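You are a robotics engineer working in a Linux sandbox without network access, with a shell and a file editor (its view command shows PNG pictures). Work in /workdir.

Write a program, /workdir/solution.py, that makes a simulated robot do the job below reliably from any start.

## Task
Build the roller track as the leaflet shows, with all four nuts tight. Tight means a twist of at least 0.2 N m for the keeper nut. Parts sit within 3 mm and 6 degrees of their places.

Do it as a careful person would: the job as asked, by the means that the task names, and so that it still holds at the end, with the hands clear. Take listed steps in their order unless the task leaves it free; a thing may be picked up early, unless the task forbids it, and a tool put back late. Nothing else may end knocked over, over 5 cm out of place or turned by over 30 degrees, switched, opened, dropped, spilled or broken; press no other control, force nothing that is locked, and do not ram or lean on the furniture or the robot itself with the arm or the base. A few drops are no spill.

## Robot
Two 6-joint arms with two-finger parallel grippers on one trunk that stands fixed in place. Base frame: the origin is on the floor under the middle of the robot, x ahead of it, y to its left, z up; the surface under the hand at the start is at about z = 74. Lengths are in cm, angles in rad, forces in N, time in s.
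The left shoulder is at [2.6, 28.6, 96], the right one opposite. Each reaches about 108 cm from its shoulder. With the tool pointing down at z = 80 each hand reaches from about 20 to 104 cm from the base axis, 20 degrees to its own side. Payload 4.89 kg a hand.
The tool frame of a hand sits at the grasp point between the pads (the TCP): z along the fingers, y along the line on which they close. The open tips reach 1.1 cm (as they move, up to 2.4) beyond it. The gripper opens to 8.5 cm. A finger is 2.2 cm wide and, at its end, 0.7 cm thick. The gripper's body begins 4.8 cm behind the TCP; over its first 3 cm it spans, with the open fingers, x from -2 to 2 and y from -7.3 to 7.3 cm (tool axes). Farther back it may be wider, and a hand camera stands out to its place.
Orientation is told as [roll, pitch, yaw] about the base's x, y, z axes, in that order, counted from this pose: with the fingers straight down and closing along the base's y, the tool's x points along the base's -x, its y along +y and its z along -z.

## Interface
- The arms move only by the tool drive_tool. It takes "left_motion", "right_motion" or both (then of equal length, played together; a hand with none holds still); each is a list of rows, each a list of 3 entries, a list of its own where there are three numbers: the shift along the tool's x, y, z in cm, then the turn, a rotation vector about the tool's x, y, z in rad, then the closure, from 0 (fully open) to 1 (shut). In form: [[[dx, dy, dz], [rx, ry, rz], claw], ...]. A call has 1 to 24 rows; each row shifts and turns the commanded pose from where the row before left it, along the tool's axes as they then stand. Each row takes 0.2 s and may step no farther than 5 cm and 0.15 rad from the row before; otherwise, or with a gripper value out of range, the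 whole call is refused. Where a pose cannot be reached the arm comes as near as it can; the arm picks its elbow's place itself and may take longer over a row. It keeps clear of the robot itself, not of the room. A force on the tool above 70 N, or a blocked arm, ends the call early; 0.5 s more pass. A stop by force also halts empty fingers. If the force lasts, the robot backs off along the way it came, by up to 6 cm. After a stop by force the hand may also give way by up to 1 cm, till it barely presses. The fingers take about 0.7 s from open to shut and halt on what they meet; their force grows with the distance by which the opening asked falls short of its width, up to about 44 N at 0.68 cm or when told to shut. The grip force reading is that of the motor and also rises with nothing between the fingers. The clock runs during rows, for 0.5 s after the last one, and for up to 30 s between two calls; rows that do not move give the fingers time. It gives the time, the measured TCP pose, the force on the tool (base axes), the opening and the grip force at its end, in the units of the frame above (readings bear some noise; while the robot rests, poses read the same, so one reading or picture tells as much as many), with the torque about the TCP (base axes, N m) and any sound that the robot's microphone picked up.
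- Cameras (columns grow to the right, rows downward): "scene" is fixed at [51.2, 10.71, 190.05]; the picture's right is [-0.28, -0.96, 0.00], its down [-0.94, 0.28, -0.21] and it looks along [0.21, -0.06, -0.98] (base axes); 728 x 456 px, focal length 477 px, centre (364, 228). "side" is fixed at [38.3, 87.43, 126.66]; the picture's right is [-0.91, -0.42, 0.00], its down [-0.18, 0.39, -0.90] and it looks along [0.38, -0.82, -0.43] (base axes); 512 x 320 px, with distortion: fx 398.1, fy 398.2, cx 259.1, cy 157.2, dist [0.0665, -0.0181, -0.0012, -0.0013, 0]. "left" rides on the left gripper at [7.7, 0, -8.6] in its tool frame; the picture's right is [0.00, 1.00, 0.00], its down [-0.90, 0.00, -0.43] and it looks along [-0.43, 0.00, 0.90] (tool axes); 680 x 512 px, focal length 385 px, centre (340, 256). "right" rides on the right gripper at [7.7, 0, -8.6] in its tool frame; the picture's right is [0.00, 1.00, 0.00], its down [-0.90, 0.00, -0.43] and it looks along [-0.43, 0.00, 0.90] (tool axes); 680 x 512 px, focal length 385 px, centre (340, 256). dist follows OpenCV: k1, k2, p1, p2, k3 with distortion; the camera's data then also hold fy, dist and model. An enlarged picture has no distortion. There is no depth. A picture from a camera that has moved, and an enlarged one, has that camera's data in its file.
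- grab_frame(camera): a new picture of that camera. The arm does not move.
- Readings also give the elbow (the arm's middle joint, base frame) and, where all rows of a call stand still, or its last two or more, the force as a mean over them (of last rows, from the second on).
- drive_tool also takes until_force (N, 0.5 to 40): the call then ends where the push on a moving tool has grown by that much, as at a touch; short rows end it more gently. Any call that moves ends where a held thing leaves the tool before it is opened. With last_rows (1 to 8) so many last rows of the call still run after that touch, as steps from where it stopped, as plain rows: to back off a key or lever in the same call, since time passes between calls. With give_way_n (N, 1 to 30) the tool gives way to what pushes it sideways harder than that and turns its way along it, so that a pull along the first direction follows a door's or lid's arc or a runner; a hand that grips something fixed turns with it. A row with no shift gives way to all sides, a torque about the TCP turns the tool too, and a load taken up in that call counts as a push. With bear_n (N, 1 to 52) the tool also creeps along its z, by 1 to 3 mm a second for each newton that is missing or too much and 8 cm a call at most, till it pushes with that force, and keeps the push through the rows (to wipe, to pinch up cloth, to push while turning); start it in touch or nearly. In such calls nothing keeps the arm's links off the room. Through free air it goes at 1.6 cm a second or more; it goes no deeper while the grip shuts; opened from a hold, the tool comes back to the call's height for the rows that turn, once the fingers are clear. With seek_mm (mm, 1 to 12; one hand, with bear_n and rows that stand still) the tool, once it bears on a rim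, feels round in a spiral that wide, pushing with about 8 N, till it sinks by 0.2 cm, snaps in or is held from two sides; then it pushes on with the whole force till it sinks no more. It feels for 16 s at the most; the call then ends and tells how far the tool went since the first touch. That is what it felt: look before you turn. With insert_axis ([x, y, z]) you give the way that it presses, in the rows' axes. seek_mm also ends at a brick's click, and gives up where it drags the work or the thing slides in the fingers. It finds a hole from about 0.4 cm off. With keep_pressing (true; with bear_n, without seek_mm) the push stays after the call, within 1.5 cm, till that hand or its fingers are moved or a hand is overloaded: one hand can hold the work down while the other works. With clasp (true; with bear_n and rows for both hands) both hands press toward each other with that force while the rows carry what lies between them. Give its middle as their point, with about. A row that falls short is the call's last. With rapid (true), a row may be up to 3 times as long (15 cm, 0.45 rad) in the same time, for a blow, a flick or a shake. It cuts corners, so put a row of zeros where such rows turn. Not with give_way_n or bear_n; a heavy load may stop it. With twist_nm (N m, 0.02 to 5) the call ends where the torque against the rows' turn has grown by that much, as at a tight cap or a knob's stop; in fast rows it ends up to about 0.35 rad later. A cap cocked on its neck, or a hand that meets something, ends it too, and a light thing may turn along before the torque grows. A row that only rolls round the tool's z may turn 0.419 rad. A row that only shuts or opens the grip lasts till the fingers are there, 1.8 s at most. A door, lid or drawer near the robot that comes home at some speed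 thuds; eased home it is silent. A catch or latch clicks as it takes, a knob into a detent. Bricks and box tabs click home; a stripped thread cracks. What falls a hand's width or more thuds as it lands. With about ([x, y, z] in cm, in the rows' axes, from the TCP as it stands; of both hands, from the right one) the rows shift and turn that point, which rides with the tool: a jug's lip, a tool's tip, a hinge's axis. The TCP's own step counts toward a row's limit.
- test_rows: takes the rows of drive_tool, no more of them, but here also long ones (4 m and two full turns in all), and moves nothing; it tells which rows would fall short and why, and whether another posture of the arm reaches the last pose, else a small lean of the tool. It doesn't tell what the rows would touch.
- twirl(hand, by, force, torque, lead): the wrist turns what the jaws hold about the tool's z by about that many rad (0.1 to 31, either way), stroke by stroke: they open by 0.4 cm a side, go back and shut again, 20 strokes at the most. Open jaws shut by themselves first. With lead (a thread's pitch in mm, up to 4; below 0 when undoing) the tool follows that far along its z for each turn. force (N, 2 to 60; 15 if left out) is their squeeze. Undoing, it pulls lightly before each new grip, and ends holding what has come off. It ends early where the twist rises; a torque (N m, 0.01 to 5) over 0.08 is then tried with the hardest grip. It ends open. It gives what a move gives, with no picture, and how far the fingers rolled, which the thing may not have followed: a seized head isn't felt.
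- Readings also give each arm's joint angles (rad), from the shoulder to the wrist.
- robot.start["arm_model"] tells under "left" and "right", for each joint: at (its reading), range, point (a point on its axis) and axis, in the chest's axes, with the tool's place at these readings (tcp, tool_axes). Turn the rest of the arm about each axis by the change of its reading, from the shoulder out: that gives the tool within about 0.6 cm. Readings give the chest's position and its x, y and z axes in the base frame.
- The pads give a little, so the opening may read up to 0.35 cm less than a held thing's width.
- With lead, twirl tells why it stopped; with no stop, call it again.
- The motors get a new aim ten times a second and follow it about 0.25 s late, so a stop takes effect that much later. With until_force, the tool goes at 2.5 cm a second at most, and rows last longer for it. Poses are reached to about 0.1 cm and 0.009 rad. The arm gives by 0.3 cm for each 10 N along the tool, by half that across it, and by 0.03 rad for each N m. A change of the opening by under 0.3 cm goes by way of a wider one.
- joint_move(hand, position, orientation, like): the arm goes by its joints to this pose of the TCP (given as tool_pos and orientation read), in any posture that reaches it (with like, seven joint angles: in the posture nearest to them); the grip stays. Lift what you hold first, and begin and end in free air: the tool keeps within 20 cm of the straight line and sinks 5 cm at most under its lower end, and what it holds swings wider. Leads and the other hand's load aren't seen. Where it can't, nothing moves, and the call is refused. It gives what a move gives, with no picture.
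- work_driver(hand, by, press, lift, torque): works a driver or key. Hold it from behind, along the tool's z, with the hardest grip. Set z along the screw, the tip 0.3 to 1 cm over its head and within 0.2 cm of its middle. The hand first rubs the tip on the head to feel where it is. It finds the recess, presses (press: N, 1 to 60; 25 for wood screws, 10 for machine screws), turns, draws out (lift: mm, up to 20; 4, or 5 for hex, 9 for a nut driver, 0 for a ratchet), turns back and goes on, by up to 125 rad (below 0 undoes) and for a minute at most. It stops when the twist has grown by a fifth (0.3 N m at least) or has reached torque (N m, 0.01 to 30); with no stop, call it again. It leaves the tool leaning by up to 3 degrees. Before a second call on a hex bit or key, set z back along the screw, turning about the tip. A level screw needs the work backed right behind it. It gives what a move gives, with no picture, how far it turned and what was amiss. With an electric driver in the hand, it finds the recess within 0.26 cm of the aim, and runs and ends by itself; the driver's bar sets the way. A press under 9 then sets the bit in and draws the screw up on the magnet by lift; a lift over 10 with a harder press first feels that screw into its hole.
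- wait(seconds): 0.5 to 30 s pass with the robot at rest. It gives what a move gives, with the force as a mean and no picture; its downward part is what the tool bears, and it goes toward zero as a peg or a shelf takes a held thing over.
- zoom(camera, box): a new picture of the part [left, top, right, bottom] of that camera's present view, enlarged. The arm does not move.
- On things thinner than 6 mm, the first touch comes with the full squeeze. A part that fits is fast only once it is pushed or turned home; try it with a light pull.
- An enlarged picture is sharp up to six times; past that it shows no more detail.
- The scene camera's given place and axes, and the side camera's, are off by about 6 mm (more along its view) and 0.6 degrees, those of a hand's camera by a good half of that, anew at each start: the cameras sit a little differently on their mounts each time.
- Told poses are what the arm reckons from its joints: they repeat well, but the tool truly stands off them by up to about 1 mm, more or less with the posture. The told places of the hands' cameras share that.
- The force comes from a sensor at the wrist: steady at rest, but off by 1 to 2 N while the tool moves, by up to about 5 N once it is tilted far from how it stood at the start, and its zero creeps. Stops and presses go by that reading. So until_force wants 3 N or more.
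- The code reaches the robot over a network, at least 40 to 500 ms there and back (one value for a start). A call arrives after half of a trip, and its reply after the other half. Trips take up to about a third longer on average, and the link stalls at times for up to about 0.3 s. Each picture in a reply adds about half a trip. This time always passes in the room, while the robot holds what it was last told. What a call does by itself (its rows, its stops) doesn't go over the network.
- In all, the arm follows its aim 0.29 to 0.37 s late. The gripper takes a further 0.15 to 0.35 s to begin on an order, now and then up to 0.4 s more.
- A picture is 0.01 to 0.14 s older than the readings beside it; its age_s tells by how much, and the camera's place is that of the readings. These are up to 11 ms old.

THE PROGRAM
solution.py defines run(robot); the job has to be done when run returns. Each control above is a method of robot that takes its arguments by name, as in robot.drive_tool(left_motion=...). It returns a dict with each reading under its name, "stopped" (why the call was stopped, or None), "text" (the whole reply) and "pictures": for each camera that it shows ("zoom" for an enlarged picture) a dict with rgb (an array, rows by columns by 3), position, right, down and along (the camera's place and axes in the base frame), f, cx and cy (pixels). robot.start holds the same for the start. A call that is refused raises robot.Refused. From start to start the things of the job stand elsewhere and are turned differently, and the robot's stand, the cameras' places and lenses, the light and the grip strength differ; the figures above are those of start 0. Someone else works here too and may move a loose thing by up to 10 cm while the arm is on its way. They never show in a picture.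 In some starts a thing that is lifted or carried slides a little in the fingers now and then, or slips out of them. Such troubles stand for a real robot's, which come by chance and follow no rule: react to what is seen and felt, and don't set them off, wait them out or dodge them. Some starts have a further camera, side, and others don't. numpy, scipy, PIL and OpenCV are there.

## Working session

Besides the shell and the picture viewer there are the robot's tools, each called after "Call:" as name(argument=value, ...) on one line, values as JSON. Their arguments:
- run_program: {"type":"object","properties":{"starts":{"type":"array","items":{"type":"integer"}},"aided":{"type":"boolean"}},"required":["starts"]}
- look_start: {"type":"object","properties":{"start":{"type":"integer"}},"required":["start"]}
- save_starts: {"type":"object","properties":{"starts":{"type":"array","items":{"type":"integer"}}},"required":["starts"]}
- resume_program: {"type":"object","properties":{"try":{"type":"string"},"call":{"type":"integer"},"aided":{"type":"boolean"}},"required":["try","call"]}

Start 0 reads:
clock: 0.0
left_tool_pos: [53.74, 15.94, 106.7]
left_orientation: [0.0, 0.0, 0.0]
left_ft_force: [0.0, 0.0, 0.0]
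left_torque: [0.0, 0.0, 0.0]
left_opening: 8.53
left_grasp_force: 0.1
left_joint angles: [0.251, 0.099, 0.0, 1.662, 1.761, 1.571, 0.25]
left_elbow: [9.9, 40.31, 138.29]
right_tool_pos: [64.76, -33.77, 105.12]
right_orientation: [0.0, 0.0, 0.0]
right_ft_force: [0.0, 0.0, 0.0]
right_torque: [0.0, 0.0, 0.0]
right_opening: 8.53
right_grasp_force: 0.0
right_joint angles: [-0.089, 0.223, 0.0, 1.555, 1.78, 1.571, -0.089]
right_elbow: [15.52, -42.12, 137.4]
chest position: [0.01, -0.0, 96.01]
chest axes: [[1.0, 0.0, 0.0], [0.0, 1.0, 0.0], [0.0, 0.0, 1.0]]
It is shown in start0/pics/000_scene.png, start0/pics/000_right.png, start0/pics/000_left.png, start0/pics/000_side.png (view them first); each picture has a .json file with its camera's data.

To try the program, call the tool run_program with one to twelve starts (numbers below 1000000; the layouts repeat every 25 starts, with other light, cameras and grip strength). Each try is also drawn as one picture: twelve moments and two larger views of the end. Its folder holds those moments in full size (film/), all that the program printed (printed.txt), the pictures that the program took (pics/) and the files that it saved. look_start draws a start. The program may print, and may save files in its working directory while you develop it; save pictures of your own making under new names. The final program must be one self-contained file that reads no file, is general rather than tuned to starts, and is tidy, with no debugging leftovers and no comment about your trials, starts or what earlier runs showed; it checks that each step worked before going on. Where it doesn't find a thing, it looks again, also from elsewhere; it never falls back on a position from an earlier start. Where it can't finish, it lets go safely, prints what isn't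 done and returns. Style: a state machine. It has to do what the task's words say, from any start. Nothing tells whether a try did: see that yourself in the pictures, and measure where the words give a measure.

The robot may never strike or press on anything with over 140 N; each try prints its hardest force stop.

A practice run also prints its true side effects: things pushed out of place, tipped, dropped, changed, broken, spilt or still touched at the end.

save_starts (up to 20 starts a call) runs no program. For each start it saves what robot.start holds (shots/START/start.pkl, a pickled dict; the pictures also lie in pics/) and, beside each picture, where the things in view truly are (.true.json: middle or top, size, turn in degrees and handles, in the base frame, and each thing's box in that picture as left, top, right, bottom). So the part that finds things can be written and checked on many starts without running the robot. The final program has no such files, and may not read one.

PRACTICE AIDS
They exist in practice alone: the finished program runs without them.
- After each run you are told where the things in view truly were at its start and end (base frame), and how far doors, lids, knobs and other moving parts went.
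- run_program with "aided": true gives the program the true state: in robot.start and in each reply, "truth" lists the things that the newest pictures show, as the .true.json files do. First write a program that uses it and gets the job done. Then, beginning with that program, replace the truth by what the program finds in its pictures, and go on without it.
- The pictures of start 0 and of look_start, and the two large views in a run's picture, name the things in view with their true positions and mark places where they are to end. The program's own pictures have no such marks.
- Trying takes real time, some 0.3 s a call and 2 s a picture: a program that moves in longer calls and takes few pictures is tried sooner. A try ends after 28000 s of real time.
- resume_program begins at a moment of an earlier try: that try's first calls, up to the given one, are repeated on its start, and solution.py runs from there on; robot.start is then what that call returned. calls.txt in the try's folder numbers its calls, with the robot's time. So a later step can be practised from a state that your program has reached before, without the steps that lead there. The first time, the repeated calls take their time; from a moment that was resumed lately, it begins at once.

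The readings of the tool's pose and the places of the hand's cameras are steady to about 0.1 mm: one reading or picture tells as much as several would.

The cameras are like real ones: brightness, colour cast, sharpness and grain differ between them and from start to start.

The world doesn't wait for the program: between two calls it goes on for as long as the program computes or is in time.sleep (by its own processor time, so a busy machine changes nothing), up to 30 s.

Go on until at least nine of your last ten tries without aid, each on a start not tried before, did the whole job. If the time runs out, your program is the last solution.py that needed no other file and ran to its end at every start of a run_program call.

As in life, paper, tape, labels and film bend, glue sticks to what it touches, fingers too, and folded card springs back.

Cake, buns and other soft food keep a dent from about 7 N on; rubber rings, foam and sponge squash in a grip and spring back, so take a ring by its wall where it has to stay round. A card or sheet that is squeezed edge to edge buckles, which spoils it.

```bash
cd /workdir; ls -laR . | head -60; for f in start0/pics/*.json; do echo $f; cat $f; echo; done; nproc; free -g; python3 -V; pip list 2>/dev/null | head -60
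```

```text
.:
total 16
drwxr-xr-x  4 agent agent 4096 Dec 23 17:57 .
drwxr-xr-x 22 root  root  4096 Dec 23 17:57 ..
drwxr-xr-x  2 agent agent 4096 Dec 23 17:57 pics
drwxr-xr-x  3 agent agent 4096 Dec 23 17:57 start0

./pics:
total 8
drwxr-xr-x 2 agent agent 4096 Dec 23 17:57 .
drwxr-xr-x 4 agent agent 4096 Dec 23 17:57 ..

./start0:
total 12
drwxr-xr-x 3 agent agent 4096 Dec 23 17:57 .
drwxr-xr-x 4 agent agent 4096 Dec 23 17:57 ..
drwxr-xr-x 2 agent agent 4096 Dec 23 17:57 pics

./start0/pics:
total 1688
drwxr-xr-x 2 agent agent   4096 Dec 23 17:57 .
drwxr-xr-x 3 agent agent   4096 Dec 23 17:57 ..
-rw-r--r-- 1 agent agent    195 Jan  1  1970 000_left.json
-rw-r--r-- 1 agent agent 452493 Jan  1  1970 000_left.png
-rw-r--r-- 1 agent agent    196 Jan  1  1970 000_right.json
-rw-r--r-- 1 agent agent 465276 Jan  1  1970 000_right.png
-rw-r--r-- 1 agent agent    196 Jan  1  1970 000_scene.json
-rw-r--r-- 1 agent agent 517755 Jan  1  1970 000_scene.png
-rw-r--r-- 1 agent agent    275 Jan  1  1970 000_side.json
-rw-r--r-- 1 agent agent 259668 Jan  1  1970 000_side.png
start0/pics/000_left.json
{"position": [46.17, 16.07, 115.26], "right": [0.0013, 1.0, -0.0011], "down": [0.9029, -0.0006, 0.4298], "along": [0.4298, -0.0015, -0.9029], "f": 385.2, "cx": 340.0, "cy": 256.0, "age_s": 0.019}
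start0/pics/000_right.json
{"position": [57.08, -33.71, 113.72], "right": [0.0008, 1.0, -0.0006], "down": [0.9032, -0.0005, 0.4293], "along": [0.4293, -0.0008, -0.9032], "f": 385.2, "cx": 340.0, "cy": 256.0, "age_s": 0.034}
start0/pics/000_scene.json
{"position": [51.2, 10.71, 190.05], "right": [-0.2818, -0.9595, 0.0], "down": [-0.9372, 0.2752, -0.2144], "along": [0.2058, -0.0604, -0.9767], "f": 477.1, "cx": 364.0, "cy": 228.0, "age_s": 0.041}
start0/pics/000_side.json
{"position": [38.3, 87.43, 126.66], "right": [-0.9066, -0.4219, 0.0], "down": [-0.1801, 0.387, -0.9043], "along": [0.3816, -0.8199, -0.4269], "f": 398.1, "cx": 259.1, "cy": 157.2, "fy": 398.2, "dist": [0.0665, -0.0181, -0.0012, -0.0013, 0], "model": "radial", "age_s": 0.037}
2
               total        used        free      shared  buff/cache   available
Mem:               3           0           3           0           0           3
Swap:              0           0           0
Python 3.13.15
```

View /workdir/start0/pics/000_scene.png

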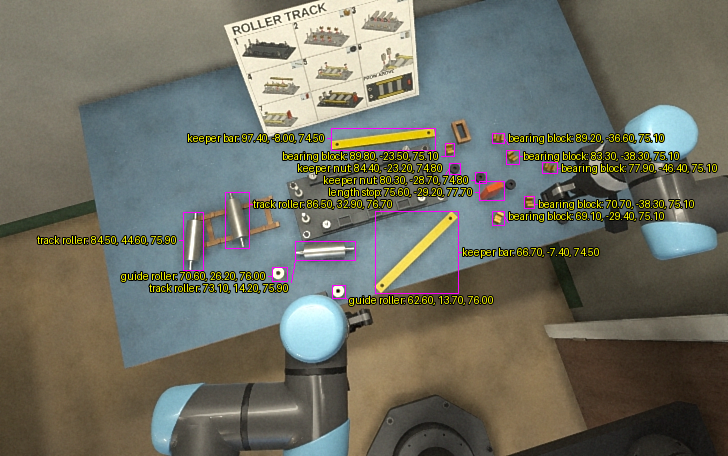

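View /workdir/start0/pics/000_right.png

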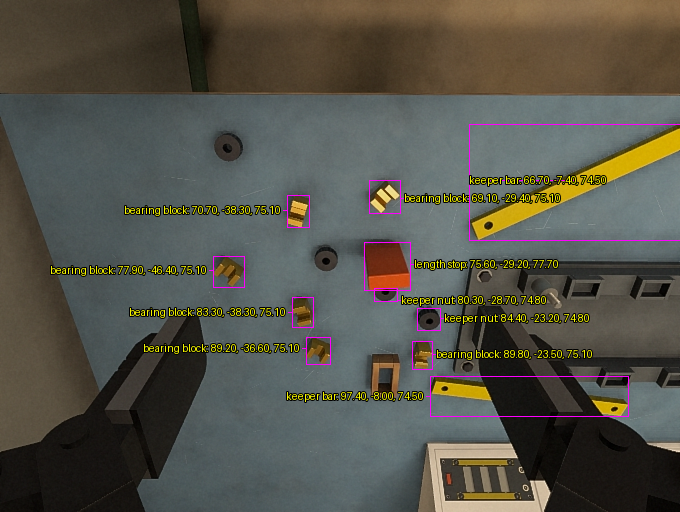

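View /workdir/start0/pics/000_left.png

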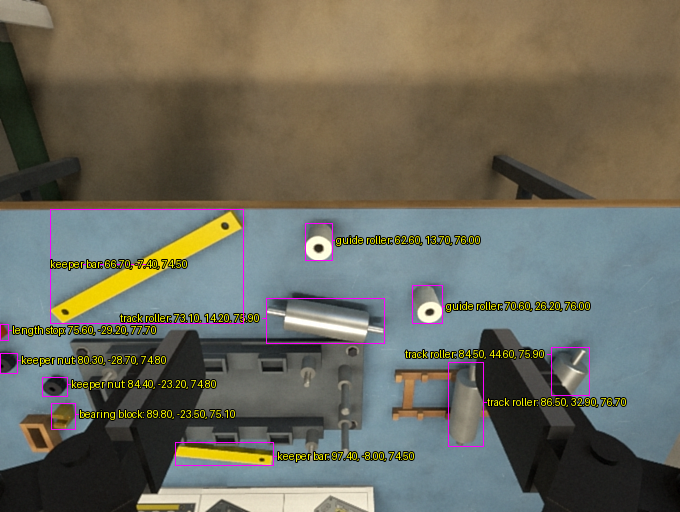

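View /workdir/start0/pics/000_side.png

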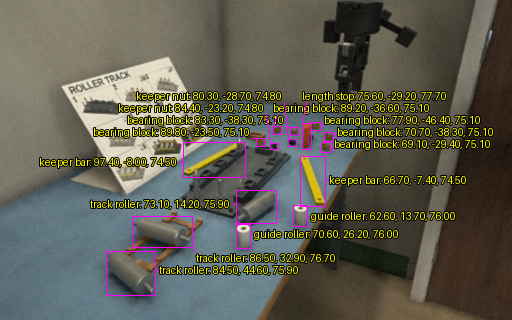

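Call:
save_starts(starts=[0,1,2,3,4,5,6,7,8,9,10,11,12,13,14,15,16,17,18,19])

```text
shots/0: start.pkl, pics/000_scene.true.json, pics/000_right.true.json, pics/000_left.true.json, pics/000_side.true.json
shots/1: start.pkl, pics/000_scene.true.json, pics/000_right.true.json, pics/000_left.true.json, pics/000_side.true.json
shots/2: start.pkl, pics/000_scene.true.json, pics/000_right.true.json, pics/000_left.true.json, pics/000_side.true.json
shots/3: start.pkl, pics/000_scene.true.json, pics/000_right.true.json, pics/000_left.true.json, pics/000_side.true.json
shots/4: start.pkl, pics/000_scene.true.json, pics/000_right.true.json, pics/000_left.true.json, pics/000_side.true.json
shots/5: start.pkl, pics/000_scene.true.json, pics/000_right.true.json, pics/000_left.true.json, pics/000_side.true.json
shots/6: start.pkl, pics/000_scene.true.json, pics/000_right.true.json, pics/000_left.true.json, pics/000_side.true.json
shots/7: start.pkl, pics/000_scene.true.json, pics/000_right.true.json, pics/000_left.true.json, pics/000_side.true.json
shots/8: start.pkl, pics/000_scene.true.json, pics/000_right.true.json, pics/000_left.true.json, pics/000_side.true.json
shots/9: start.pkl, pics/000_scene.true.json, pics/000_right.true.json, pics/000_left.true.json, pics/000_side.true.json
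shots/10: start.pkl, pics/000_scene.true.json, pics/000_right.true.json, pics/000_left.true.json, pics/000_side.true.json
shots/11: start.pkl, pics/000_scene.true.json, pics/000_right.true.json, pics/000_left.true.json, pics/000_side.true.json
shots/12: start.pkl, pics/000_scene.true.json, pics/000_right.true.json, pics/000_left.true.json, pics/000_side.true.json
shots/13: start.pkl, pics/000_scene.true.json, pics/000_right.true.json, pics/000_left.true.json, pics/000_side.true.json
shots/14: start.pkl, pics/000_scene.true.json, pics/000_right.true.json, pics/000_left.true.json, pics/000_side.true.json
shots/15: start.pkl, pics/000_scene.true.json, pics/000_right.true.json, pics/000_left.true.json, pics/000_side.true.json
shots/16: start.pkl, pics/000_scene.true.json, pics/000_right.true.json, pics/000_left.true.json, pics/000_side.true.json
shots/17: start.pkl, pics/000_scene.true.json, pics/000_right.true.json, pics/000_left.true.json, pics/000_side.true.json
shots/18: start.pkl, pics/000_scene.true.json, pics/000_right.true.json, pics/000_left.true.json, pics/000_side.true.json
shots/19: start.pkl, pics/000_scene.true.json, pics/000_right.true.json, pics/000_left.true.json, pics/000_side.true.json
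```

```bash
cd /workdir; cat > solution.py <<'EOF'
import numpy as np
from PIL import Image
def run(robot):
    s = robot.start
    print({k:(v if k!='pictures' else list(v)) for k,v in s.items()})
    boxes = [[220,0,425,130],[225,0,325,65],[285,0,385,65],[340,0,420,50],[235,55,335,130],[300,40,420,120],[270,150,460,250],[430,110,570,230],[170,180,370,310]]
    for b in boxes:
        r = robot.zoom(camera='scene', box=b)
        print(r['text'])
        print({k:(v if k!='rgb' else v.shape) for k,v in r['pictures']['zoom'].items()})
EOF
```

```text
(no output)
```

Call:
run_program(starts=[0], aided=true)

```text
start 0: the program ran to its end; ended at 2 s after 9 calls; force stops 0; side effects: none; picture: runs/002_start0/film.png
truly, at the start (base frame, cm): bearing block middle [83.3, -38.3, 75.1], turned -164.0 degrees; bearing block middle [69.1, -29.4, 75.1], turned -44.0 degrees; bearing block middle [89.8, -23.5, 75.1], turned -9.0 degrees; bearing block middle [70.7, -38.3, 75.1], turned -17.0 degrees; bearing block middle [77.9, -46.4, 75.1], turned 50.0 degrees; bearing block middle [89.2, -36.6, 75.1], turned 63.0 degrees; track roller middle [73.1, 14.2, 75.9], turned 168.0 degrees; track roller middle [86.5, 32.9, 76.7], turned -90.0 degrees; track roller middle [84.5, 44.6, 75.9], turned -107.0 degrees; keeper bar middle [66.7, -7.4, 74.5], turned -62.0 degrees; guide roller middle [70.6, 26.2, 76.0], turned 70.0 degrees; keeper bar middle [97.4, -8.0, 74.5], turned -99.0 degrees; guide roller middle [62.6, 13.7, 76.0], turned 169.0 degrees; length stop middle [75.6, -29.2, 77.7], turned -175.0 degrees; keeper nut middle [80.3, -28.7, 74.8], turned -48.0 degrees; keeper nut middle [84.4, -23.2, 74.8], turned 75.0 degrees
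truly, at the end (base frame, cm): bearing block middle [83.3, -38.3, 75.1], turned -164.0 degrees; bearing block middle [69.1, -29.4, 75.1], turned -44.0 degrees; bearing block middle [89.8, -23.5, 75.1], turned -9.0 degrees; bearing block middle [70.7, -38.3, 75.1], turned -17.0 degrees; bearing block middle [77.9, -46.4, 75.1], turned 50.0 degrees; bearing block middle [89.2, -36.6, 75.1], turned 63.0 degrees; track roller middle [73.1, 14.2, 75.9], turned 168.0 degrees; track roller middle [86.5, 32.9, 76.7], turned -90.0 degrees; track roller middle [84.5, 44.6, 75.9], turned -107.0 degrees; keeper bar middle [66.7, -7.4, 74.5], turned -62.0 degrees; guide roller middle [70.6, 26.2, 76.0], turned 70.0 degrees; keeper bar middle [97.4, -8.0, 74.5], turned -99.0 degrees; guide roller middle [62.6, 13.7, 76.0], turned 169.0 degrees; length stop middle [75.6, -29.2, 77.7], turned -175.0 degrees; keeper nut middle [80.3, -28.7, 74.8], turned -48.0 degrees; keeper nut middle [84.4, -23.2, 74.8], turned 75.0 degrees
73.6, 'cx': 509.6, 'cy': 799.8, 'age_s': 0.027, 'rgb': (456, 728, 3)}
7.02 times; it has an f, cx and cy of its own
{'position': array([ 51.2 ,  10.71, 190.05]), 'right': array([-0.2818, -0.9595,  0.    ]), 'down': array([-0.9372,  0.2752, -0.2144]), 'along': array([ 0.2058, -0.0604, -0.9767]), 'f': 3347.3, 'cx': 988.4, 'cy': 1599.5, 'age_s': 0.043, 'rgb': (456, 728, 3)}
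7.02 times; it has an f, cx and cy of its own
{'position': array([ 51.2 ,  10.71, 190.05]), 'right': array([-0.2818, -0.9595,  0.    ]), 'down': array([-0.9372,  0.2752, -0.2144]), 'along': array([ 0.2058, -0.0604, -0.9767]), 'f': 3347.3, 'cx': 567.4, 'cy': 1599.5, 'age_s': 0.022, 'rgb': (456, 728, 3)}
9.10 times; it has an f, cx and cy of its own
{'position': array([ 51.2 ,  10.71, 190.05]), 'right': array([-0.2818, -0.9595,  0.    ]), 'down': array([-0.9372,  0.2752, -0.2144]), 'along': array([ 0.2058, -0.0604, -0.9767]), 'f': 4341.9, 'cx': 218.4, 'cy': 2074.8, 'age_s': 0.024, 'rgb': (456, 728, 3)}
6.08 times; it has an f, cx and cy of its own
{'position': array([ 51.2 ,  10.71, 190.05]), 'right': array([-0.2818, -0.9595,  0.    ]), 'down': array([-0.9372,  0.2752, -0.2144]), 'along': array([ 0.2058, -0.0604, -0.9767]), 'f': 2901.0, 'cx': 844.3, 'cy': 1051.8, 'age_s': 0.037, 'rgb': (456, 728, 3)}
5.70 times; it has an f, cx and cy of its own
{'position': array([ 51.2 ,  10.71, 190.05]), 'right': array([-0.2818, -0.9595,  0.    ]), 'down': array([-0.9372,  0.2752, -0.2144]), 'along': array([ 0.2058, -0.0604, -0.9767]), 'f': 2719.6, 'cx': 386.8, 'cy': 1071.6, 'age_s': 0.029, 'rgb': (456, 728, 3)}
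3.83 times; it has an f, cx and cy of its own
{'position': array([ 51.2 ,  10.71, 190.05]), 'right': array([-0.2818, -0.9595,  0.    ]), 'down': array([-0.9372,  0.2752, -0.2144]), 'along': array([ 0.2058, -0.0604, -0.9767]), 'f': 1828.2, 'cx': 360.2, 'cy': 335.3, 'age_s': 0.042, 'rgb': (456, 728, 3)}
3.80 times; it has an f, cx and cy of its own
{'position': array([ 51.2 ,  10.71, 190.05]), 'right': array([-0.2818, -0.9595,  0.    ]), 'down': array([-0.9372,  0.2752, -0.2144]), 'along': array([ 0.2058, -0.0604, -0.9767]), 'f': 1813.1, 'cx': -152.8, 'cy': 448.4, 'age_s': 0.034, 'rgb': (456, 728, 3)}
3.51 times; it has an f, cx and cy of its own
{'position': array([ 51.2 ,  10.71, 190.05]), 'right': array([-0.2818, -0.9595,  0.    ]), 'down': array([-0.9372,  0.2752, -0.2144]), 'along': array([ 0.2058, -0.0604, -0.9767]), 'f': 1673.6, 'cx': 693.7, 'cy': 168.4, 'age_s': 0.037, 'rgb': (456, 728, 3)}
```

```bash
cd /workdir; ls -R runs; cat runs/002_start0/printed.txt | head -c 7000; echo; cat runs/002_start0/calls.txt; cat shots/0/pics/000_scene.true.json
```

```text
runs:
002_start0

runs/002_start0:
calls.txt
film
film.png
pics
printed.txt
solution.py

runs/002_start0/film:
00_0s.png
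01_0s.png
02_0s.png
03_0s.png
04_0s.png
05_0s.png
06_2s.png
07_2s.png
08_2s.png
09_2s.png
10_2s.png
11_2s.png

runs/002_start0/pics:
000_left.json
000_left.png
000_right.json
000_right.png
000_scene.json
000_scene.png
000_side.json
000_side.png
001_zoom.json
001_zoom.png
002_zoom.json
002_zoom.png
003_zoom.json
003_zoom.png
004_zoom.json
004_zoom.png
005_zoom.json
005_zoom.png
006_zoom.json
006_zoom.png
007_zoom.json
007_zoom.png
008_zoom.json
008_zoom.png
009_zoom.json
009_zoom.png
{'stopped': None, 'text': 'clock: 0.0\nleft_tool_pos: [53.74, 15.94, 106.7]\nleft_orientation: [0.0, 0.0, 0.0]\nleft_ft_force: [0.0, 0.0, 0.0]\nleft_torque: [0.0, 0.0, 0.0]\nleft_opening: 8.53\nleft_grasp_force: 0.1\nleft_joint angles: [0.251, 0.099, 0.0, 1.662, 1.761, 1.571, 0.25]\nleft_elbow: [9.9, 40.31, 138.29]\nright_tool_pos: [64.76, -33.77, 105.12]\nright_orientation: [0.0, 0.0, 0.0]\nright_ft_force: [0.0, 0.0, 0.0]\nright_torque: [0.0, 0.0, 0.0]\nright_opening: 8.53\nright_grasp_force: 0.0\nright_joint angles: [-0.089, 0.223, 0.0, 1.555, 1.78, 1.571, -0.089]\nright_elbow: [15.52, -42.12, 137.4]\nchest position: [0.01, -0.0, 96.01]\nchest axes: [[1.0, 0.0, 0.0], [0.0, 1.0, 0.0], [0.0, 0.0, 1.0]]', 'clock': 0.0, 'left_tool_pos': [53.74, 15.94, 106.7], 'left_orientation': [0.0, 0.0, 0.0], 'left_ft_force': [0.0, 0.0, 0.0], 'left_torque': [0.0, 0.0, 0.0], 'left_opening': 8.53, 'left_grasp_force': 0.1, 'left_joint angles': [0.251, 0.099, 0.0, 1.662, 1.761, 1.571, 0.25], 'left_elbow': [9.9, 40.31, 138.29], 'right_tool_pos': [64.76, -33.77, 105.12], 'right_orientation': [0.0, 0.0, 0.0], 'right_ft_force': [0.0, 0.0, 0.0], 'right_torque': [0.0, 0.0, 0.0], 'right_opening': 8.53, 'right_grasp_force': 0.0, 'right_joint angles': [-0.089, 0.223, 0.0, 1.555, 1.78, 1.571, -0.089], 'right_elbow': [15.52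, -42.12, 137.4], 'chest position': [0.01, -0.0, 96.01], 'chest axes': [[1.0, 0.0, 0.0], [0.0, 1.0, 0.0], [0.0, 0.0, 1.0]], 'truth': [{'name': 'bearing block', 'centre': [83.3, -38.3, 75.1], 'size': [2.6, 1.6, 2.2], 'yaw': -164.0, 'tilt': 0, 'foot_top_z': [74.0, 76.2]}, {'name': 'bearing block', 'centre': [69.1, -29.4, 75.1], 'size': [2.6, 1.6, 2.2], 'yaw': -44.0, 'tilt': 0, 'foot_top_z': [74.0, 76.2]}, {'name': 'bearing block', 'centre': [89.8, -23.5, 75.1], 'size': [2.6, 1.6, 2.2], 'yaw': -9.0, 'tilt': 0, 'foot_top_z': [74.0, 76.2]}, {'name': 'bearing block', 'centre': [70.7, -38.3, 75.1], 'size': [2.6, 1.6, 2.2], 'yaw': -17.0, 'tilt': 0, 'foot_top_z': [74.0, 76.2]}, {'name': 'bearing block', 'centre': [77.9, -46.4, 75.1], 'size': [2.6, 1.6, 2.2], 'yaw': 50.0, 'tilt': 0, 'foot_top_z': [74.0, 76.2]}, {'name': 'bearing block', 'centre': [89.2, -36.6, 75.1], 'size': [2.6, 1.6, 2.2], 'yaw': 63.0, 'tilt': 0, 'foot_top_z': [74.0, 76.2]}, {'name': 'track roller', 'centre': [73.1, 14.2, 75.9], 'size': [3.8, 14.4, 3.8], 'yaw': 168.0, 'tilt': 0, 'foot_top_z': [74.0, 77.8]}, {'name': 'track roller', 'centre': [86.5, 32.9, 76.7], 'size': [3.8, 14.4, 3.8], 'yaw': -90.0, 'tilt': 2, 'foot_top_z': [74.7, 78.7]}, {'name': 'track roller', 'centre': [84.5, 44.6, 75.9], 'size': [3.8, 14.4, 3.8], 'yaw': -107.0, 'tilt': 0, 'foot_top_z': [74.0, 77.8]}, {'name': 'keeper bar', 'centre': [66.7, -7.4, 74.5], 'size': [27.0, 2.2, 1.0], 'yaw': -62.0, 'tilt': 0, 'foot_top_z': [74.0, 75.0]}, {'name': 'guide roller', 'centre': [70.6, 26.2, 76.0], 'size': [2.8, 2.8, 4.0], 'yaw': 70.0, 'tilt': 0, 'foot_top_z': [74.0, 78.0]}, {'name': 'keeper bar', 'centre': [97.4, -8.0, 74.5], 'size': [27.0, 2.2, 1.0], 'yaw': -99.0, 'tilt': 0, 'foot_top_z': [74.0, 75.0]}, {'name': 'guide roller', 'centre': [62.6, 13.7,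 76.0], 'size': [2.8, 2.8, 4.0], 'yaw': 169.0, 'tilt': 0, 'foot_top_z': [74.0, 78.0]}, {'name': 'length stop', 'centre': [75.6, -29.2, 77.7], 'size': [1.6, 4.0, 7.5], 'yaw': -175.0, 'tilt': 0, 'foot_top_z': [74.0, 81.5]}, {'name': 'keeper nut', 'centre': [80.3, -28.7, 74.8], 'size': [2.6, 2.6, 1.5], 'yaw': -48.0, 'tilt': 0, 'foot_top_z': [74.0, 75.5]}, {'name': 'keeper nut', 'centre': [84.4, -23.2, 74.8], 'size': [2.6, 2.6, 1.5], 'yaw': 75.0, 'tilt': 0, 'foot_top_z': [74.0, 75.5]}], 'pictures': ['scene', 'right', 'left', 'side'], 'arm_model': {'left': {'at': [0.25063, 0.09896, 0.0, 1.66173, 1.76139, 1.5708, 0.25045], 'range': [[-2.96706, 2.96706], [-1.65806, 1.95477], [0.0, 0.0], [0.03491, 2.86234], [-1.15192, 4.76475], [-2.96706, 2.96706], [-3.05433, 3.05433]], 'point': [[6.0, 42.0, 0.0], [2.58, 28.63, 0.0], [2.58, 28.63, 0.0], [9.9, 40.28, 42.29], [47.19, 30.73, 34.89], [44.04, 18.43, 34.89], [53.73, 15.94, 24.9]], 'axis': [[0.0, 0.0, -1.0], [0.2481, 0.9687, 0.0], [0.0, 0.0, 0.0], [0.2481, 0.9687, 0.0], [-0.2481, -0.9687, 0.0], [0.9687, -0.2481, 0.0006], [-0.0006, 0.0002, 1.0]], 'slides': [False, False, False, False, False, False, False], 'tcp': [53.74, 15.94, 10.69], 'tool_axes': [[-1.0, 0.0003, -0.0006], [0.0003, 1.0, -0.0002], [0.0006, -0.0002, -1.0]]}, 'right': {'at': [-0.08849, 0.22393, 0.0, 1.55544, 1.77954, 1.5708, -0.08866], 'range': [[-2.96706, 2.96706], [-1.65806, 1.95477], [0.0, 0.0], [0.03491, 2.86234], [-1.15192, 4.76475], [-2.96706, 2.96706], [-3.05433, 3.05433]], 'point': [[6.0, -42.0, 0.0], [7.22, -28.25, 0.0], [7.22, -28.25, 0.0], [15.47, -42.14, 41.44], [53.67, -45.53, 33.32], [54.79, -32.88, 33.32], [64.75, -33.76, 23.32]], 'axis': [[0.0, 0.0, 1.0], [0.0884, 0.9961, 0.0], [0.0, 0.0, 0.0], [0.0884, 0.9961, 0.0], [-0.0884, -0.9961, 0.0], [-0.9961, 0.0884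, -0.0001], [0.0001, 0.0, -1.0]], 'slides': [False, False, False, False, False, False, False], 'tcp': [64.75, -33.76, 9.12], 'tool_axes': [[-1.0, -0.0001, -0.0001], [-0.0001, 1.0, 0.0], [0.0001, 0.0, -1.0]]}}}
3.51 times; it has an f, cx and cy of its own
{'position': array([ 51.2 ,  10.71, 190.05]), 'right': array([-0.2818, -0.9595,  0.    ]), 'down': array([-0.9372,  0.2752, -0.2144]), 'along': array([ 0.2058, -0.0604, -0.9767]), 'f': 1673.6, 'cx': 509.6, 'cy': 799.8, 'age_s': 0.027, 'rgb': (456, 728, 3)}
7.02 times; it has an f, cx and cy of its own
{'position': array([ 51.2 ,  10.71, 190.05]), 'right': array([-0.2818, -0.9595,  0.    ]), 'down': array([-0.9372,  0.2752, -0.2144]), 'along': array([ 0.2058, -0.0604, -0.9767]), 'f': 3347.3, 'cx': 988.4, 'cy': 1599.5, 'age_s': 0.043, 'rgb': (456, 728, 3)}
7.02 times; it has an f, cx and cy of its own
{'position': array([ 51.2 ,  10.71, 190.05]), 'right': array([-0.2818, -0.9595,  0.    ]), 'down': array([-0.9372,  0.2752, -0.2144]), 'along': array([ 0.2058, -0.0604, -0.9767]), 'f': 3347.3, 'cx': 567.4, 'cy': 1599.5, 'age_s': 0.022, 'rgb': (456, 728, 3)}
9.10 times; it has an f, cx and cy of its own
{'position': array([ 51.2 ,  10.71, 190.05]), 'right': array([-0.2818, -0.9595,  0.    ]), 'down': array([-0.9372,  0.2752, -0.2144]), 'along': array([ 0.2058, -0.0604, -0.9767]), 'f': 4341.9, 'cx': 218.4, 'cy': 2074.8, 'age_s': 0.024, 'rgb': (456, 728, 3)}
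6.08 times; it has an f, cx and cy of its own
{'position': array([ 51.2 ,  10.71, 190.05]), 'right': array([-0.2818, -0.9595,  0.    ]), 'down': array([-0.9372,  0.2752, -0.2144]), 'along': array([ 0.2058, -0.0604, -0.9767]), 'f': 2901.0, 'cx': 844.3, 'cy': 1051.8, 'age_s': 0.037, 'rgb': (456, 728, 3)}
5.70 times; it has an f, cx and cy of its own
{'position': array([ 51.2 ,  10.71, 190.05]), 'right': array([-0.2818, -0.9595,  0.    ]), 'down': array([-0.9372,  0.2752, -0.2144]), 'along': array([ 0.2058, -0.0604, -0.9767]), 'f': 2719.6, 'cx': 386.8, 'cy': 1071.6, 'age_s': 0.029, 'rgb': (456, 728, 3)}
3.83 times; it has an f, cx and cy of its own
{'po
1 0.1 s zoom
2 0.3 s zoom
3 0.5 s zoom
4 0.6 s zoom
5 0.8 s zoom
6 1.0 s zoom
7 1.1 s zoom
8 1.3 s zoom
9 1.5 s zoom
{"time_s": 0.0, "things": [{"name": "bearing block", "centre": [83.3, -38.3, 75.1], "size": [2.6, 1.6, 2.2], "yaw": -164.0, "tilt": 0, "foot_top_z": [74.0, 76.2], "box": [506, 150, 519, 164]}, {"name": "bearing block", "centre": [69.1, -29.4, 75.1], "size": [2.6, 1.6, 2.2], "yaw": -44.0, "tilt": 0, "foot_top_z": [74.0, 76.2], "box": [492, 211, 504, 225]}, {"name": "bearing block", "centre": [89.8, -23.5, 75.1], "size": [2.6, 1.6, 2.2], "yaw": -9.0, "tilt": 0, "foot_top_z": [74.0, 76.2], "box": [445, 143, 454, 156]}, {"name": "bearing block", "centre": [70.7, -38.3, 75.1], "size": [2.6, 1.6, 2.2], "yaw": -17.0, "tilt": 0, "foot_top_z": [74.0, 76.2], "box": [524, 196, 534, 208]}, {"name": "bearing block", "centre": [77.9, -46.4, 75.1], "size": [2.6, 1.6, 2.2], "yaw": 50.0, "tilt": 0, "foot_top_z": [74.0, 76.2], "box": [542, 162, 557, 173]}, {"name": "bearing block", "centre": [89.2, -36.6, 75.1], "size": [2.6, 1.6, 2.2], "yaw": 63.0, "tilt": 0, "foot_top_z": [74.0, 76.2], "box": [492, 133, 504, 143]}, {"name": "track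 roller", "centre": [73.1, 14.2, 75.9], "size": [3.8, 14.4, 3.8], "yaw": 168.0, "tilt": 0, "foot_top_z": [74.0, 77.8], "box": [295, 241, 355, 260]}, {"name": "track roller", "centre": [86.5, 32.9, 76.7], "size": [3.8, 14.4, 3.8], "yaw": -90.0, "tilt": 2, "foot_top_z": [74.7, 78.7], "box": [225, 192, 249, 248]}, {"name": "track roller", "centre": [84.5, 44.6, 75.9], "size": [3.8, 14.4, 3.8], "yaw": -107.0, "tilt": 0, "foot_top_z": [74.0, 77.8], "box": [183, 212, 203, 270]}, {"name": "keeper bar", "centre": [66.7, -7.4, 74.5], "size": [27.0, 2.2, 1.0], "yaw": -62.0, "tilt": 0, "foot_top_z": [74.0, 75.0], "box": [375, 211, 458, 293]}, {"name": "guide roller", "centre": [70.6, 26.2, 76.0], "size": [2.8, 2.8, 4.0], "yaw": 70.0, "tilt": 0, "foot_top_z": [74.0, 78.0], "box": [272, 267, 287, 281]}, {"name": "keeper bar", "centre": [97.4, -8.0, 74.5], "size": [27.0, 2.2, 1.0], "yaw": -99.0, "tilt": 0, "foot_top_z": [74.0, 75.0], "box": [331, 128, 435, 150]}, {"name": "guide roller", "centre": [62.6, 13.7, 76.0], "size": [2.8, 2.8, 4.0], "yaw": 169.0, "tilt": 0, "foot_top_z": [74.0, 78.0], "box": [332, 285, 345, 298]}, {"name": "length stop", "centre": [75.6, -29.2, 77.7], "size": [1.6, 4.0, 7.5], "yaw": -175.0, "tilt": 0, "foot_top_z": [74.0, 81.5], "box": [479, 181, 504, 200]}, {"name": "keeper nut", "centre": [80.3, -28.7, 74.8], "size": [2.6, 2.6, 1.5], "yaw": -48.0, "tilt": 0, "foot_top_z": [74.0, 75.5], "box": [475, 172, 486, 183]}, {"name": "keeper nut", "centre": [84.4, -23.2, 74.8], "size": [2.6, 2.6, 1.5], "yaw": 75.0, "tilt": 0, "foot_top_z": [74.0, 75.5], "box": [449, 163, 460, 174]}]}
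```

View /workdir/runs/002_start0/pics/001_zoom.png

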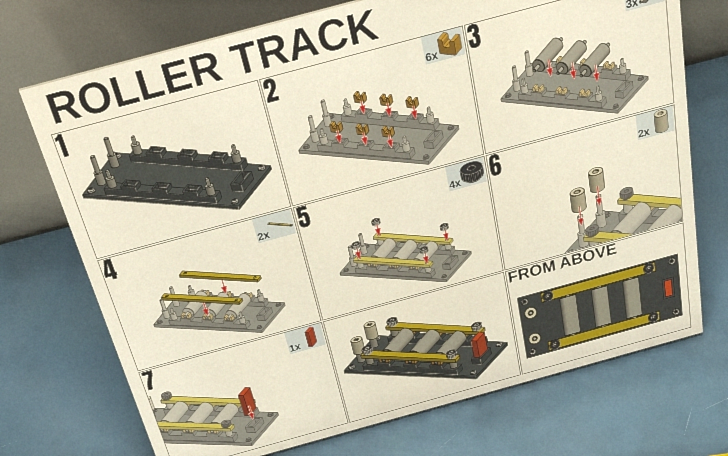

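View /workdir/runs/002_start0/pics/007_zoom.png

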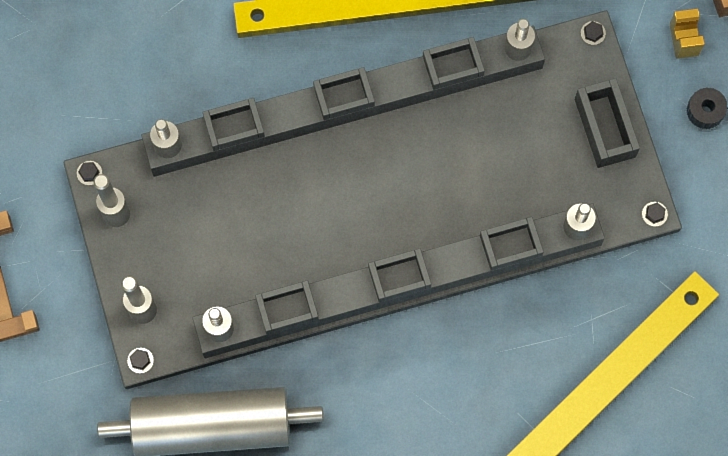

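View /workdir/runs/002_start0/pics/008_zoom.png

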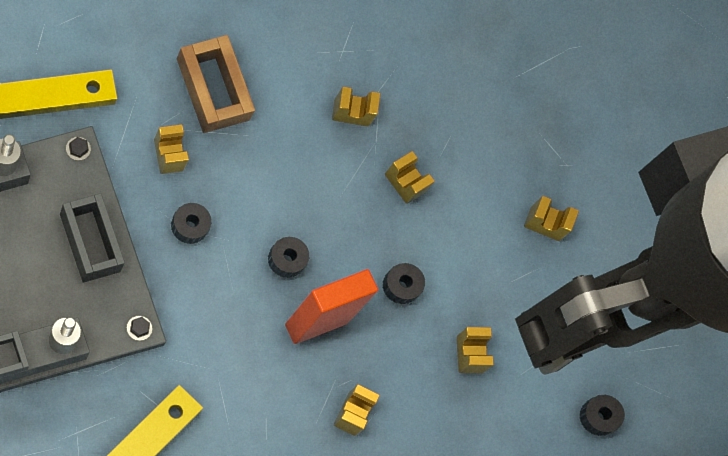

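View /workdir/runs/002_start0/pics/009_zoom.png

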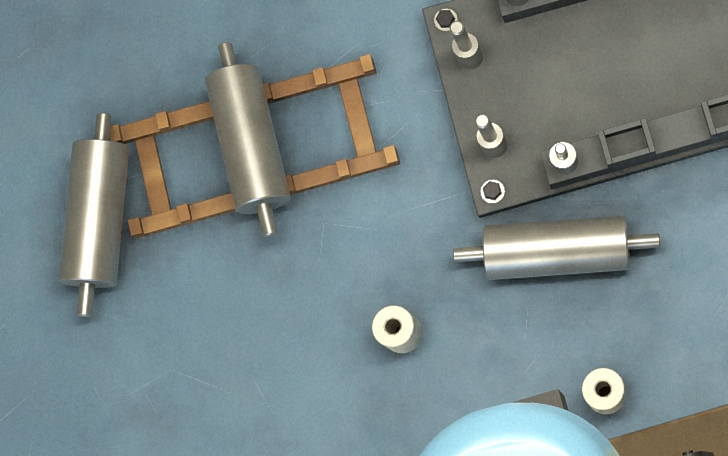

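View /workdir/runs/002_start0/film.png

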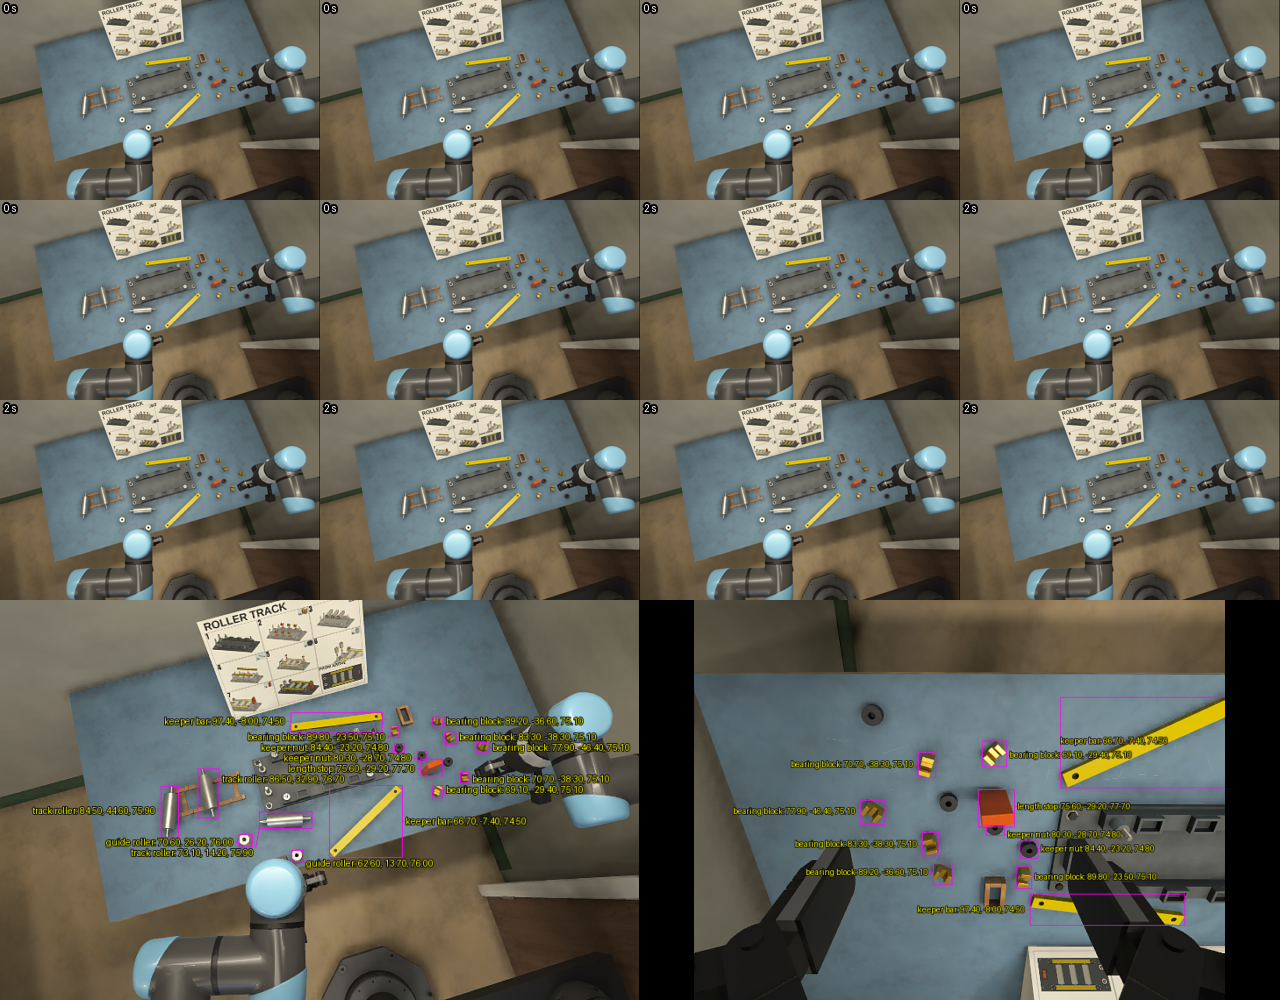

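```bash
cd /workdir; ls shots/1 shots/1/pics; mkdir -p dev; cat > dev/montage.py <<'EOF'
import sys, numpy as np
from PIL import Image, ImageDraw
def montage(files, out, cols, scale=1.0, labels=None):
    ims=[Image.open(f).convert('RGB') if isinstance(f,str) else f for f in files]
    w=int(max(i.width for i in ims)*scale);h=int(max(i.height for i in ims)*scale)
    rows=(len(ims)+cols-1)//cols
    M=Image.new('RGB',(w*cols,h*rows))
    for k,i in enumerate(ims):
        i=i.resize((int(i.width*scale),int(i.height*scale)),Image.LANCZOS)
        d=ImageDraw.Draw(i); 
        t=labels[k] if labels else (files[k][-30:] if isinstance(files[k],str) else str(k))
        d.rectangle([0,0,7*len(t),12],fill=(0,0,0)); d.text((2,0),t,fill=(255,255,0))
        M.paste(i,((k%cols)*w,(k//cols)*h))
    M.save(out)
if __name__=='__main__':
    montage(sys.argv[4:],sys.argv[1],int(sys.argv[2]),float(sys.argv[3]))
EOF
python3 dev/montage.py dev/m1.png 2 1 shots/{1,2,3,4,5,6}/pics/000_scene.png
python3 dev/montage.py dev/m2.png 2 1 shots/{7,8,9,10,11,12}/pics/000_scene.png
python3 dev/montage.py dev/m3.png 2 1 shots/{13,14,15,16,17,18,19}/pics/000_scene.png
python3 - <<'EOF'
import pickle,json
import numpy as np
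for i in range(20):
    s=pickle.load(open(f'shots/{i}/start.pkl','rb'))
    p=s['pictures']['scene']
    t=json.load(open(f'shots/{i}/pics/000_scene.true.json'))['things']
    print(i,s['left_tool_pos'],s['right_tool_pos'],s['left_orientation'],s['chest position'],list(s['pictures']),p['position'],p['along'],p['f'],p['rgb'].shape,s['pictures']['left']['f'],s['pictures']['left']['rgb'].shape,[k for k in p if k in('dist','fy')],len(t), min(x['foot_top_z'][0] for x in t))
EOF
```

```text
shots/1:
pics
start.pkl

shots/1/pics:
000_left.json
000_left.png
000_left.true.json
000_right.json
000_right.png
000_right.true.json
000_scene.json
000_scene.png
000_scene.true.json
000_side.json
000_side.png
000_side.true.json
0 [53.74, 15.94, 106.7] [64.76, -33.77, 105.12] [0.0, 0.0, 0.0] [0.01, -0.0, 96.01] ['scene', 'right', 'left', 'side'] [ 51.2   10.71 190.05] [ 0.2058 -0.0604 -0.9767] 477.1 (456, 728, 3) 385.2 (512, 680, 3) [] 16 74.0
1 [52.68, 19.12, 102.95] [58.55, -27.23, 109.87] [0.0, 0.0, 0.0] [-0.0, 0.0, 95.99] ['scene', 'right', 'left', 'side'] [ 45.02  14.08 189.63] [ 0.2836 -0.1168 -0.9518] 522.9 (456, 728, 3) 385.2 (512, 680, 3) [] 16 73.2
2 [54.61, 12.85, 103.08] [66.95, -38.75, 103.26] [0.002, -0.002, 0.002] [-0.01, 0.02, 95.99] ['scene', 'right', 'left', 'side'] [ 19.17 105.94 160.97] [ 0.4723 -0.7064 -0.5272] 626.4 (456, 728, 3) 385.2 (512, 680, 3) [] 16 73.9
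3 [56.27, 19.1, 109.52] [58.75, -25.34, 109.04] [-0.002, -0.002, 0.0] [-0.0, -0.0, 95.99] ['scene', 'right', 'left', 'side'] [ 31.43 108.62 166.99] [ 0.3598 -0.6995 -0.6175] 626.4 (456, 728, 3) 385.2 (512, 680, 3) [] 16 73.2
4 [38.27, -6.33, 108.54] [34.24, -48.9, 110.04] [-0.001, 0.0, 0.0] [0.01, -0.0, 96.0] ['scene', 'right', 'left', 'side'] [ 70.8  48.1 143.2] [-0.0488 -0.8415 -0.538 ] 626.4 (456, 728, 3) 385.2 (512, 680, 3) [] 16 74.0
5 [52.76, 18.99, 108.24] [65.0, -24.38, 102.68] [0.0, -0.002, 0.002] [-0.01, 0.01, 95.99] ['scene', 'right', 'left', 'side'] [109.95  93.69 182.84] [-0.2734 -0.6124 -0.7418] 593.2 (456, 728, 3) 385.2 (512, 680, 3) [] 16 74.0
6 [69.45, 23.0, 101.24] [66.79, -41.35, 105.58] [0.0, 0.0, 0.0] [0.0, -0.0, 96.0] ['scene', 'right', 'left', 'side'] [ 17.51   1.13 225.47] [ 0.4128 -0.0387 -0.91  ] 626.4 (456, 728, 3) 385.2 (512, 680, 3) [] 16 73.7
7 [55.36, 28.58, 105.64] [59.79, -25.24, 107.23] [-0.002, 0.0, 0.002] [0.02, -0.01, 96.0] ['scene', 'right', 'left', 'side'] [101.25  65.36 167.85] [-0.3382 -0.5403 -0.7705] 498.9 (456, 728, 3) 385.2 (512, 680, 3) [] 16 73.6
8 [55.64, 6.92, 109.46] [51.09, -42.21, 101.86] [0.0, 0.002, 0.002] [-0.0, -0.01, 96.0] ['scene', 'right', 'left', 'side'] [ 94.07 -16.32 197.16] [-0.1827 -0.0084 -0.9831] 528.5 (456, 728, 3) 385.2 (512, 680, 3) [] 16 74.0
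9 [57.22, 24.64, 108.08] [57.75, -19.25, 103.93] [0.0, 0.0, 0.0] [-0.0, -0.01, 96.0] ['scene', 'right', 'left', 'side'] [ 62.52  67.29 168.94] [ 0.1199 -0.5585 -0.8208] 453.5 (456, 728, 3) 385.2 (512, 680, 3) [] 16 73.3
10 [57.96, 16.25, 107.43] [59.42, -31.68, 111.05] [0.0, 0.0, 0.0] [0.01, -0.0, 96.01] ['scene', 'right', 'left', 'side'] [ 68.53  70.78 160.72] [ 0.1376 -0.6434 -0.753 ] 447.2 (456, 728, 3) 385.2 (512, 680, 3) [] 16 73.2
11 [60.52, 24.29, 102.57] [62.36, -29.16, 105.85] [0.0, 0.0, 0.002] [-0.0, -0.01, 96.0] ['scene', 'right', 'left', 'side'] [116.5  -57.49 165.03] [-0.3857  0.4845 -0.7852] 459.7 (456, 728, 3) 385.2 (512, 680, 3) [] 16 74.0
12 [52.52, 19.59, 103.97] [65.0, -37.1, 109.2] [0.0, 0.0, 0.0] [0.02, -0.01, 96.01] ['scene', 'right', 'left', 'side'] [ 87.26  89.17 183.75] [-0.1217 -0.6457 -0.7538] 626.4 (456, 728, 3) 385.2 (512, 680, 3) [] 16 73.7
13 [47.35, -1.21, 110.83] [20.71, -92.43, 102.58] [0.0, 0.002, 0.0] [-0.01, -0.02, 96.0] ['scene', 'right', 'left', 'side'] [102.7   53.92 172.38] [-0.2944 -0.7207 -0.6276] 626.4 (456, 728, 3) 385.2 (512, 680, 3) [] 16 74.0
14 [53.15, 17.92, 111.61] [50.26, -24.81, 103.7] [-0.001, 0.0, -0.002] [-0.01, 0.02, 96.0] ['scene', 'right', 'left', 'side'] [ 71.43  71.45 150.3 ] [ 0.0564 -0.7197 -0.6919] 449.7 (456, 728, 3) 385.2 (512, 680, 3) [] 16 73.2
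15 [52.84, 18.74, 102.41] [64.69, -26.83, 107.52] [0.002, 0.0, -0.005] [0.01, -0.0, 96.02] ['scene', 'right', 'left', 'side'] [ 41.18  18.84 185.12] [ 0.3065 -0.1309 -0.9428] 481.1 (456, 728, 3) 385.2 (512, 680, 3) [] 16 74.0
16 [63.26, 25.74, 105.75] [55.23, -28.98, 108.62] [0.0, 0.0, 0.0] [0.02, -0.0, 95.99] ['scene', 'right', 'left', 'side'] [ 49.95 -53.88 173.08] [ 0.29    0.4783 -0.8289] 463.6 (456, 728, 3) 385.2 (512, 680, 3) [] 16 73.2
17 [54.78, 11.55, 102.94] [63.28, -35.23, 102.88] [0.0, 0.0, -0.002] [0.0, -0.02, 96.01] ['scene', 'right', 'left', 'side'] [ 55.84  -3.71 196.45] [ 0.2137 -0.0444 -0.9759] 540.7 (456, 728, 3) 385.2 (512, 680, 3) [] 16 74.0
18 [53.04, 17.76, 110.35] [53.3, -17.37, 111.6] [0.002, 0.002, -0.002] [0.01, -0.02, 96.01] ['scene', 'right', 'left', 'side'] [ 42.79  21.8  189.  ] [ 0.3133 -0.1968 -0.9291] 565.4 (456, 728, 3) 385.2 (512, 680, 3) [] 16 74.0
19 [53.82, 15.62, 102.48] [64.81, -32.77, 102.24] [0.0, 0.002, 0.002] [0.01, 0.01, 96.01] ['scene', 'right', 'left', 'side'] [ 58.67  -6.55 192.5 ] [ 0.1994  0.0321 -0.9794] 617.0 (456, 728, 3) 385.2 (512, 680, 3) [] 16 73.5
```

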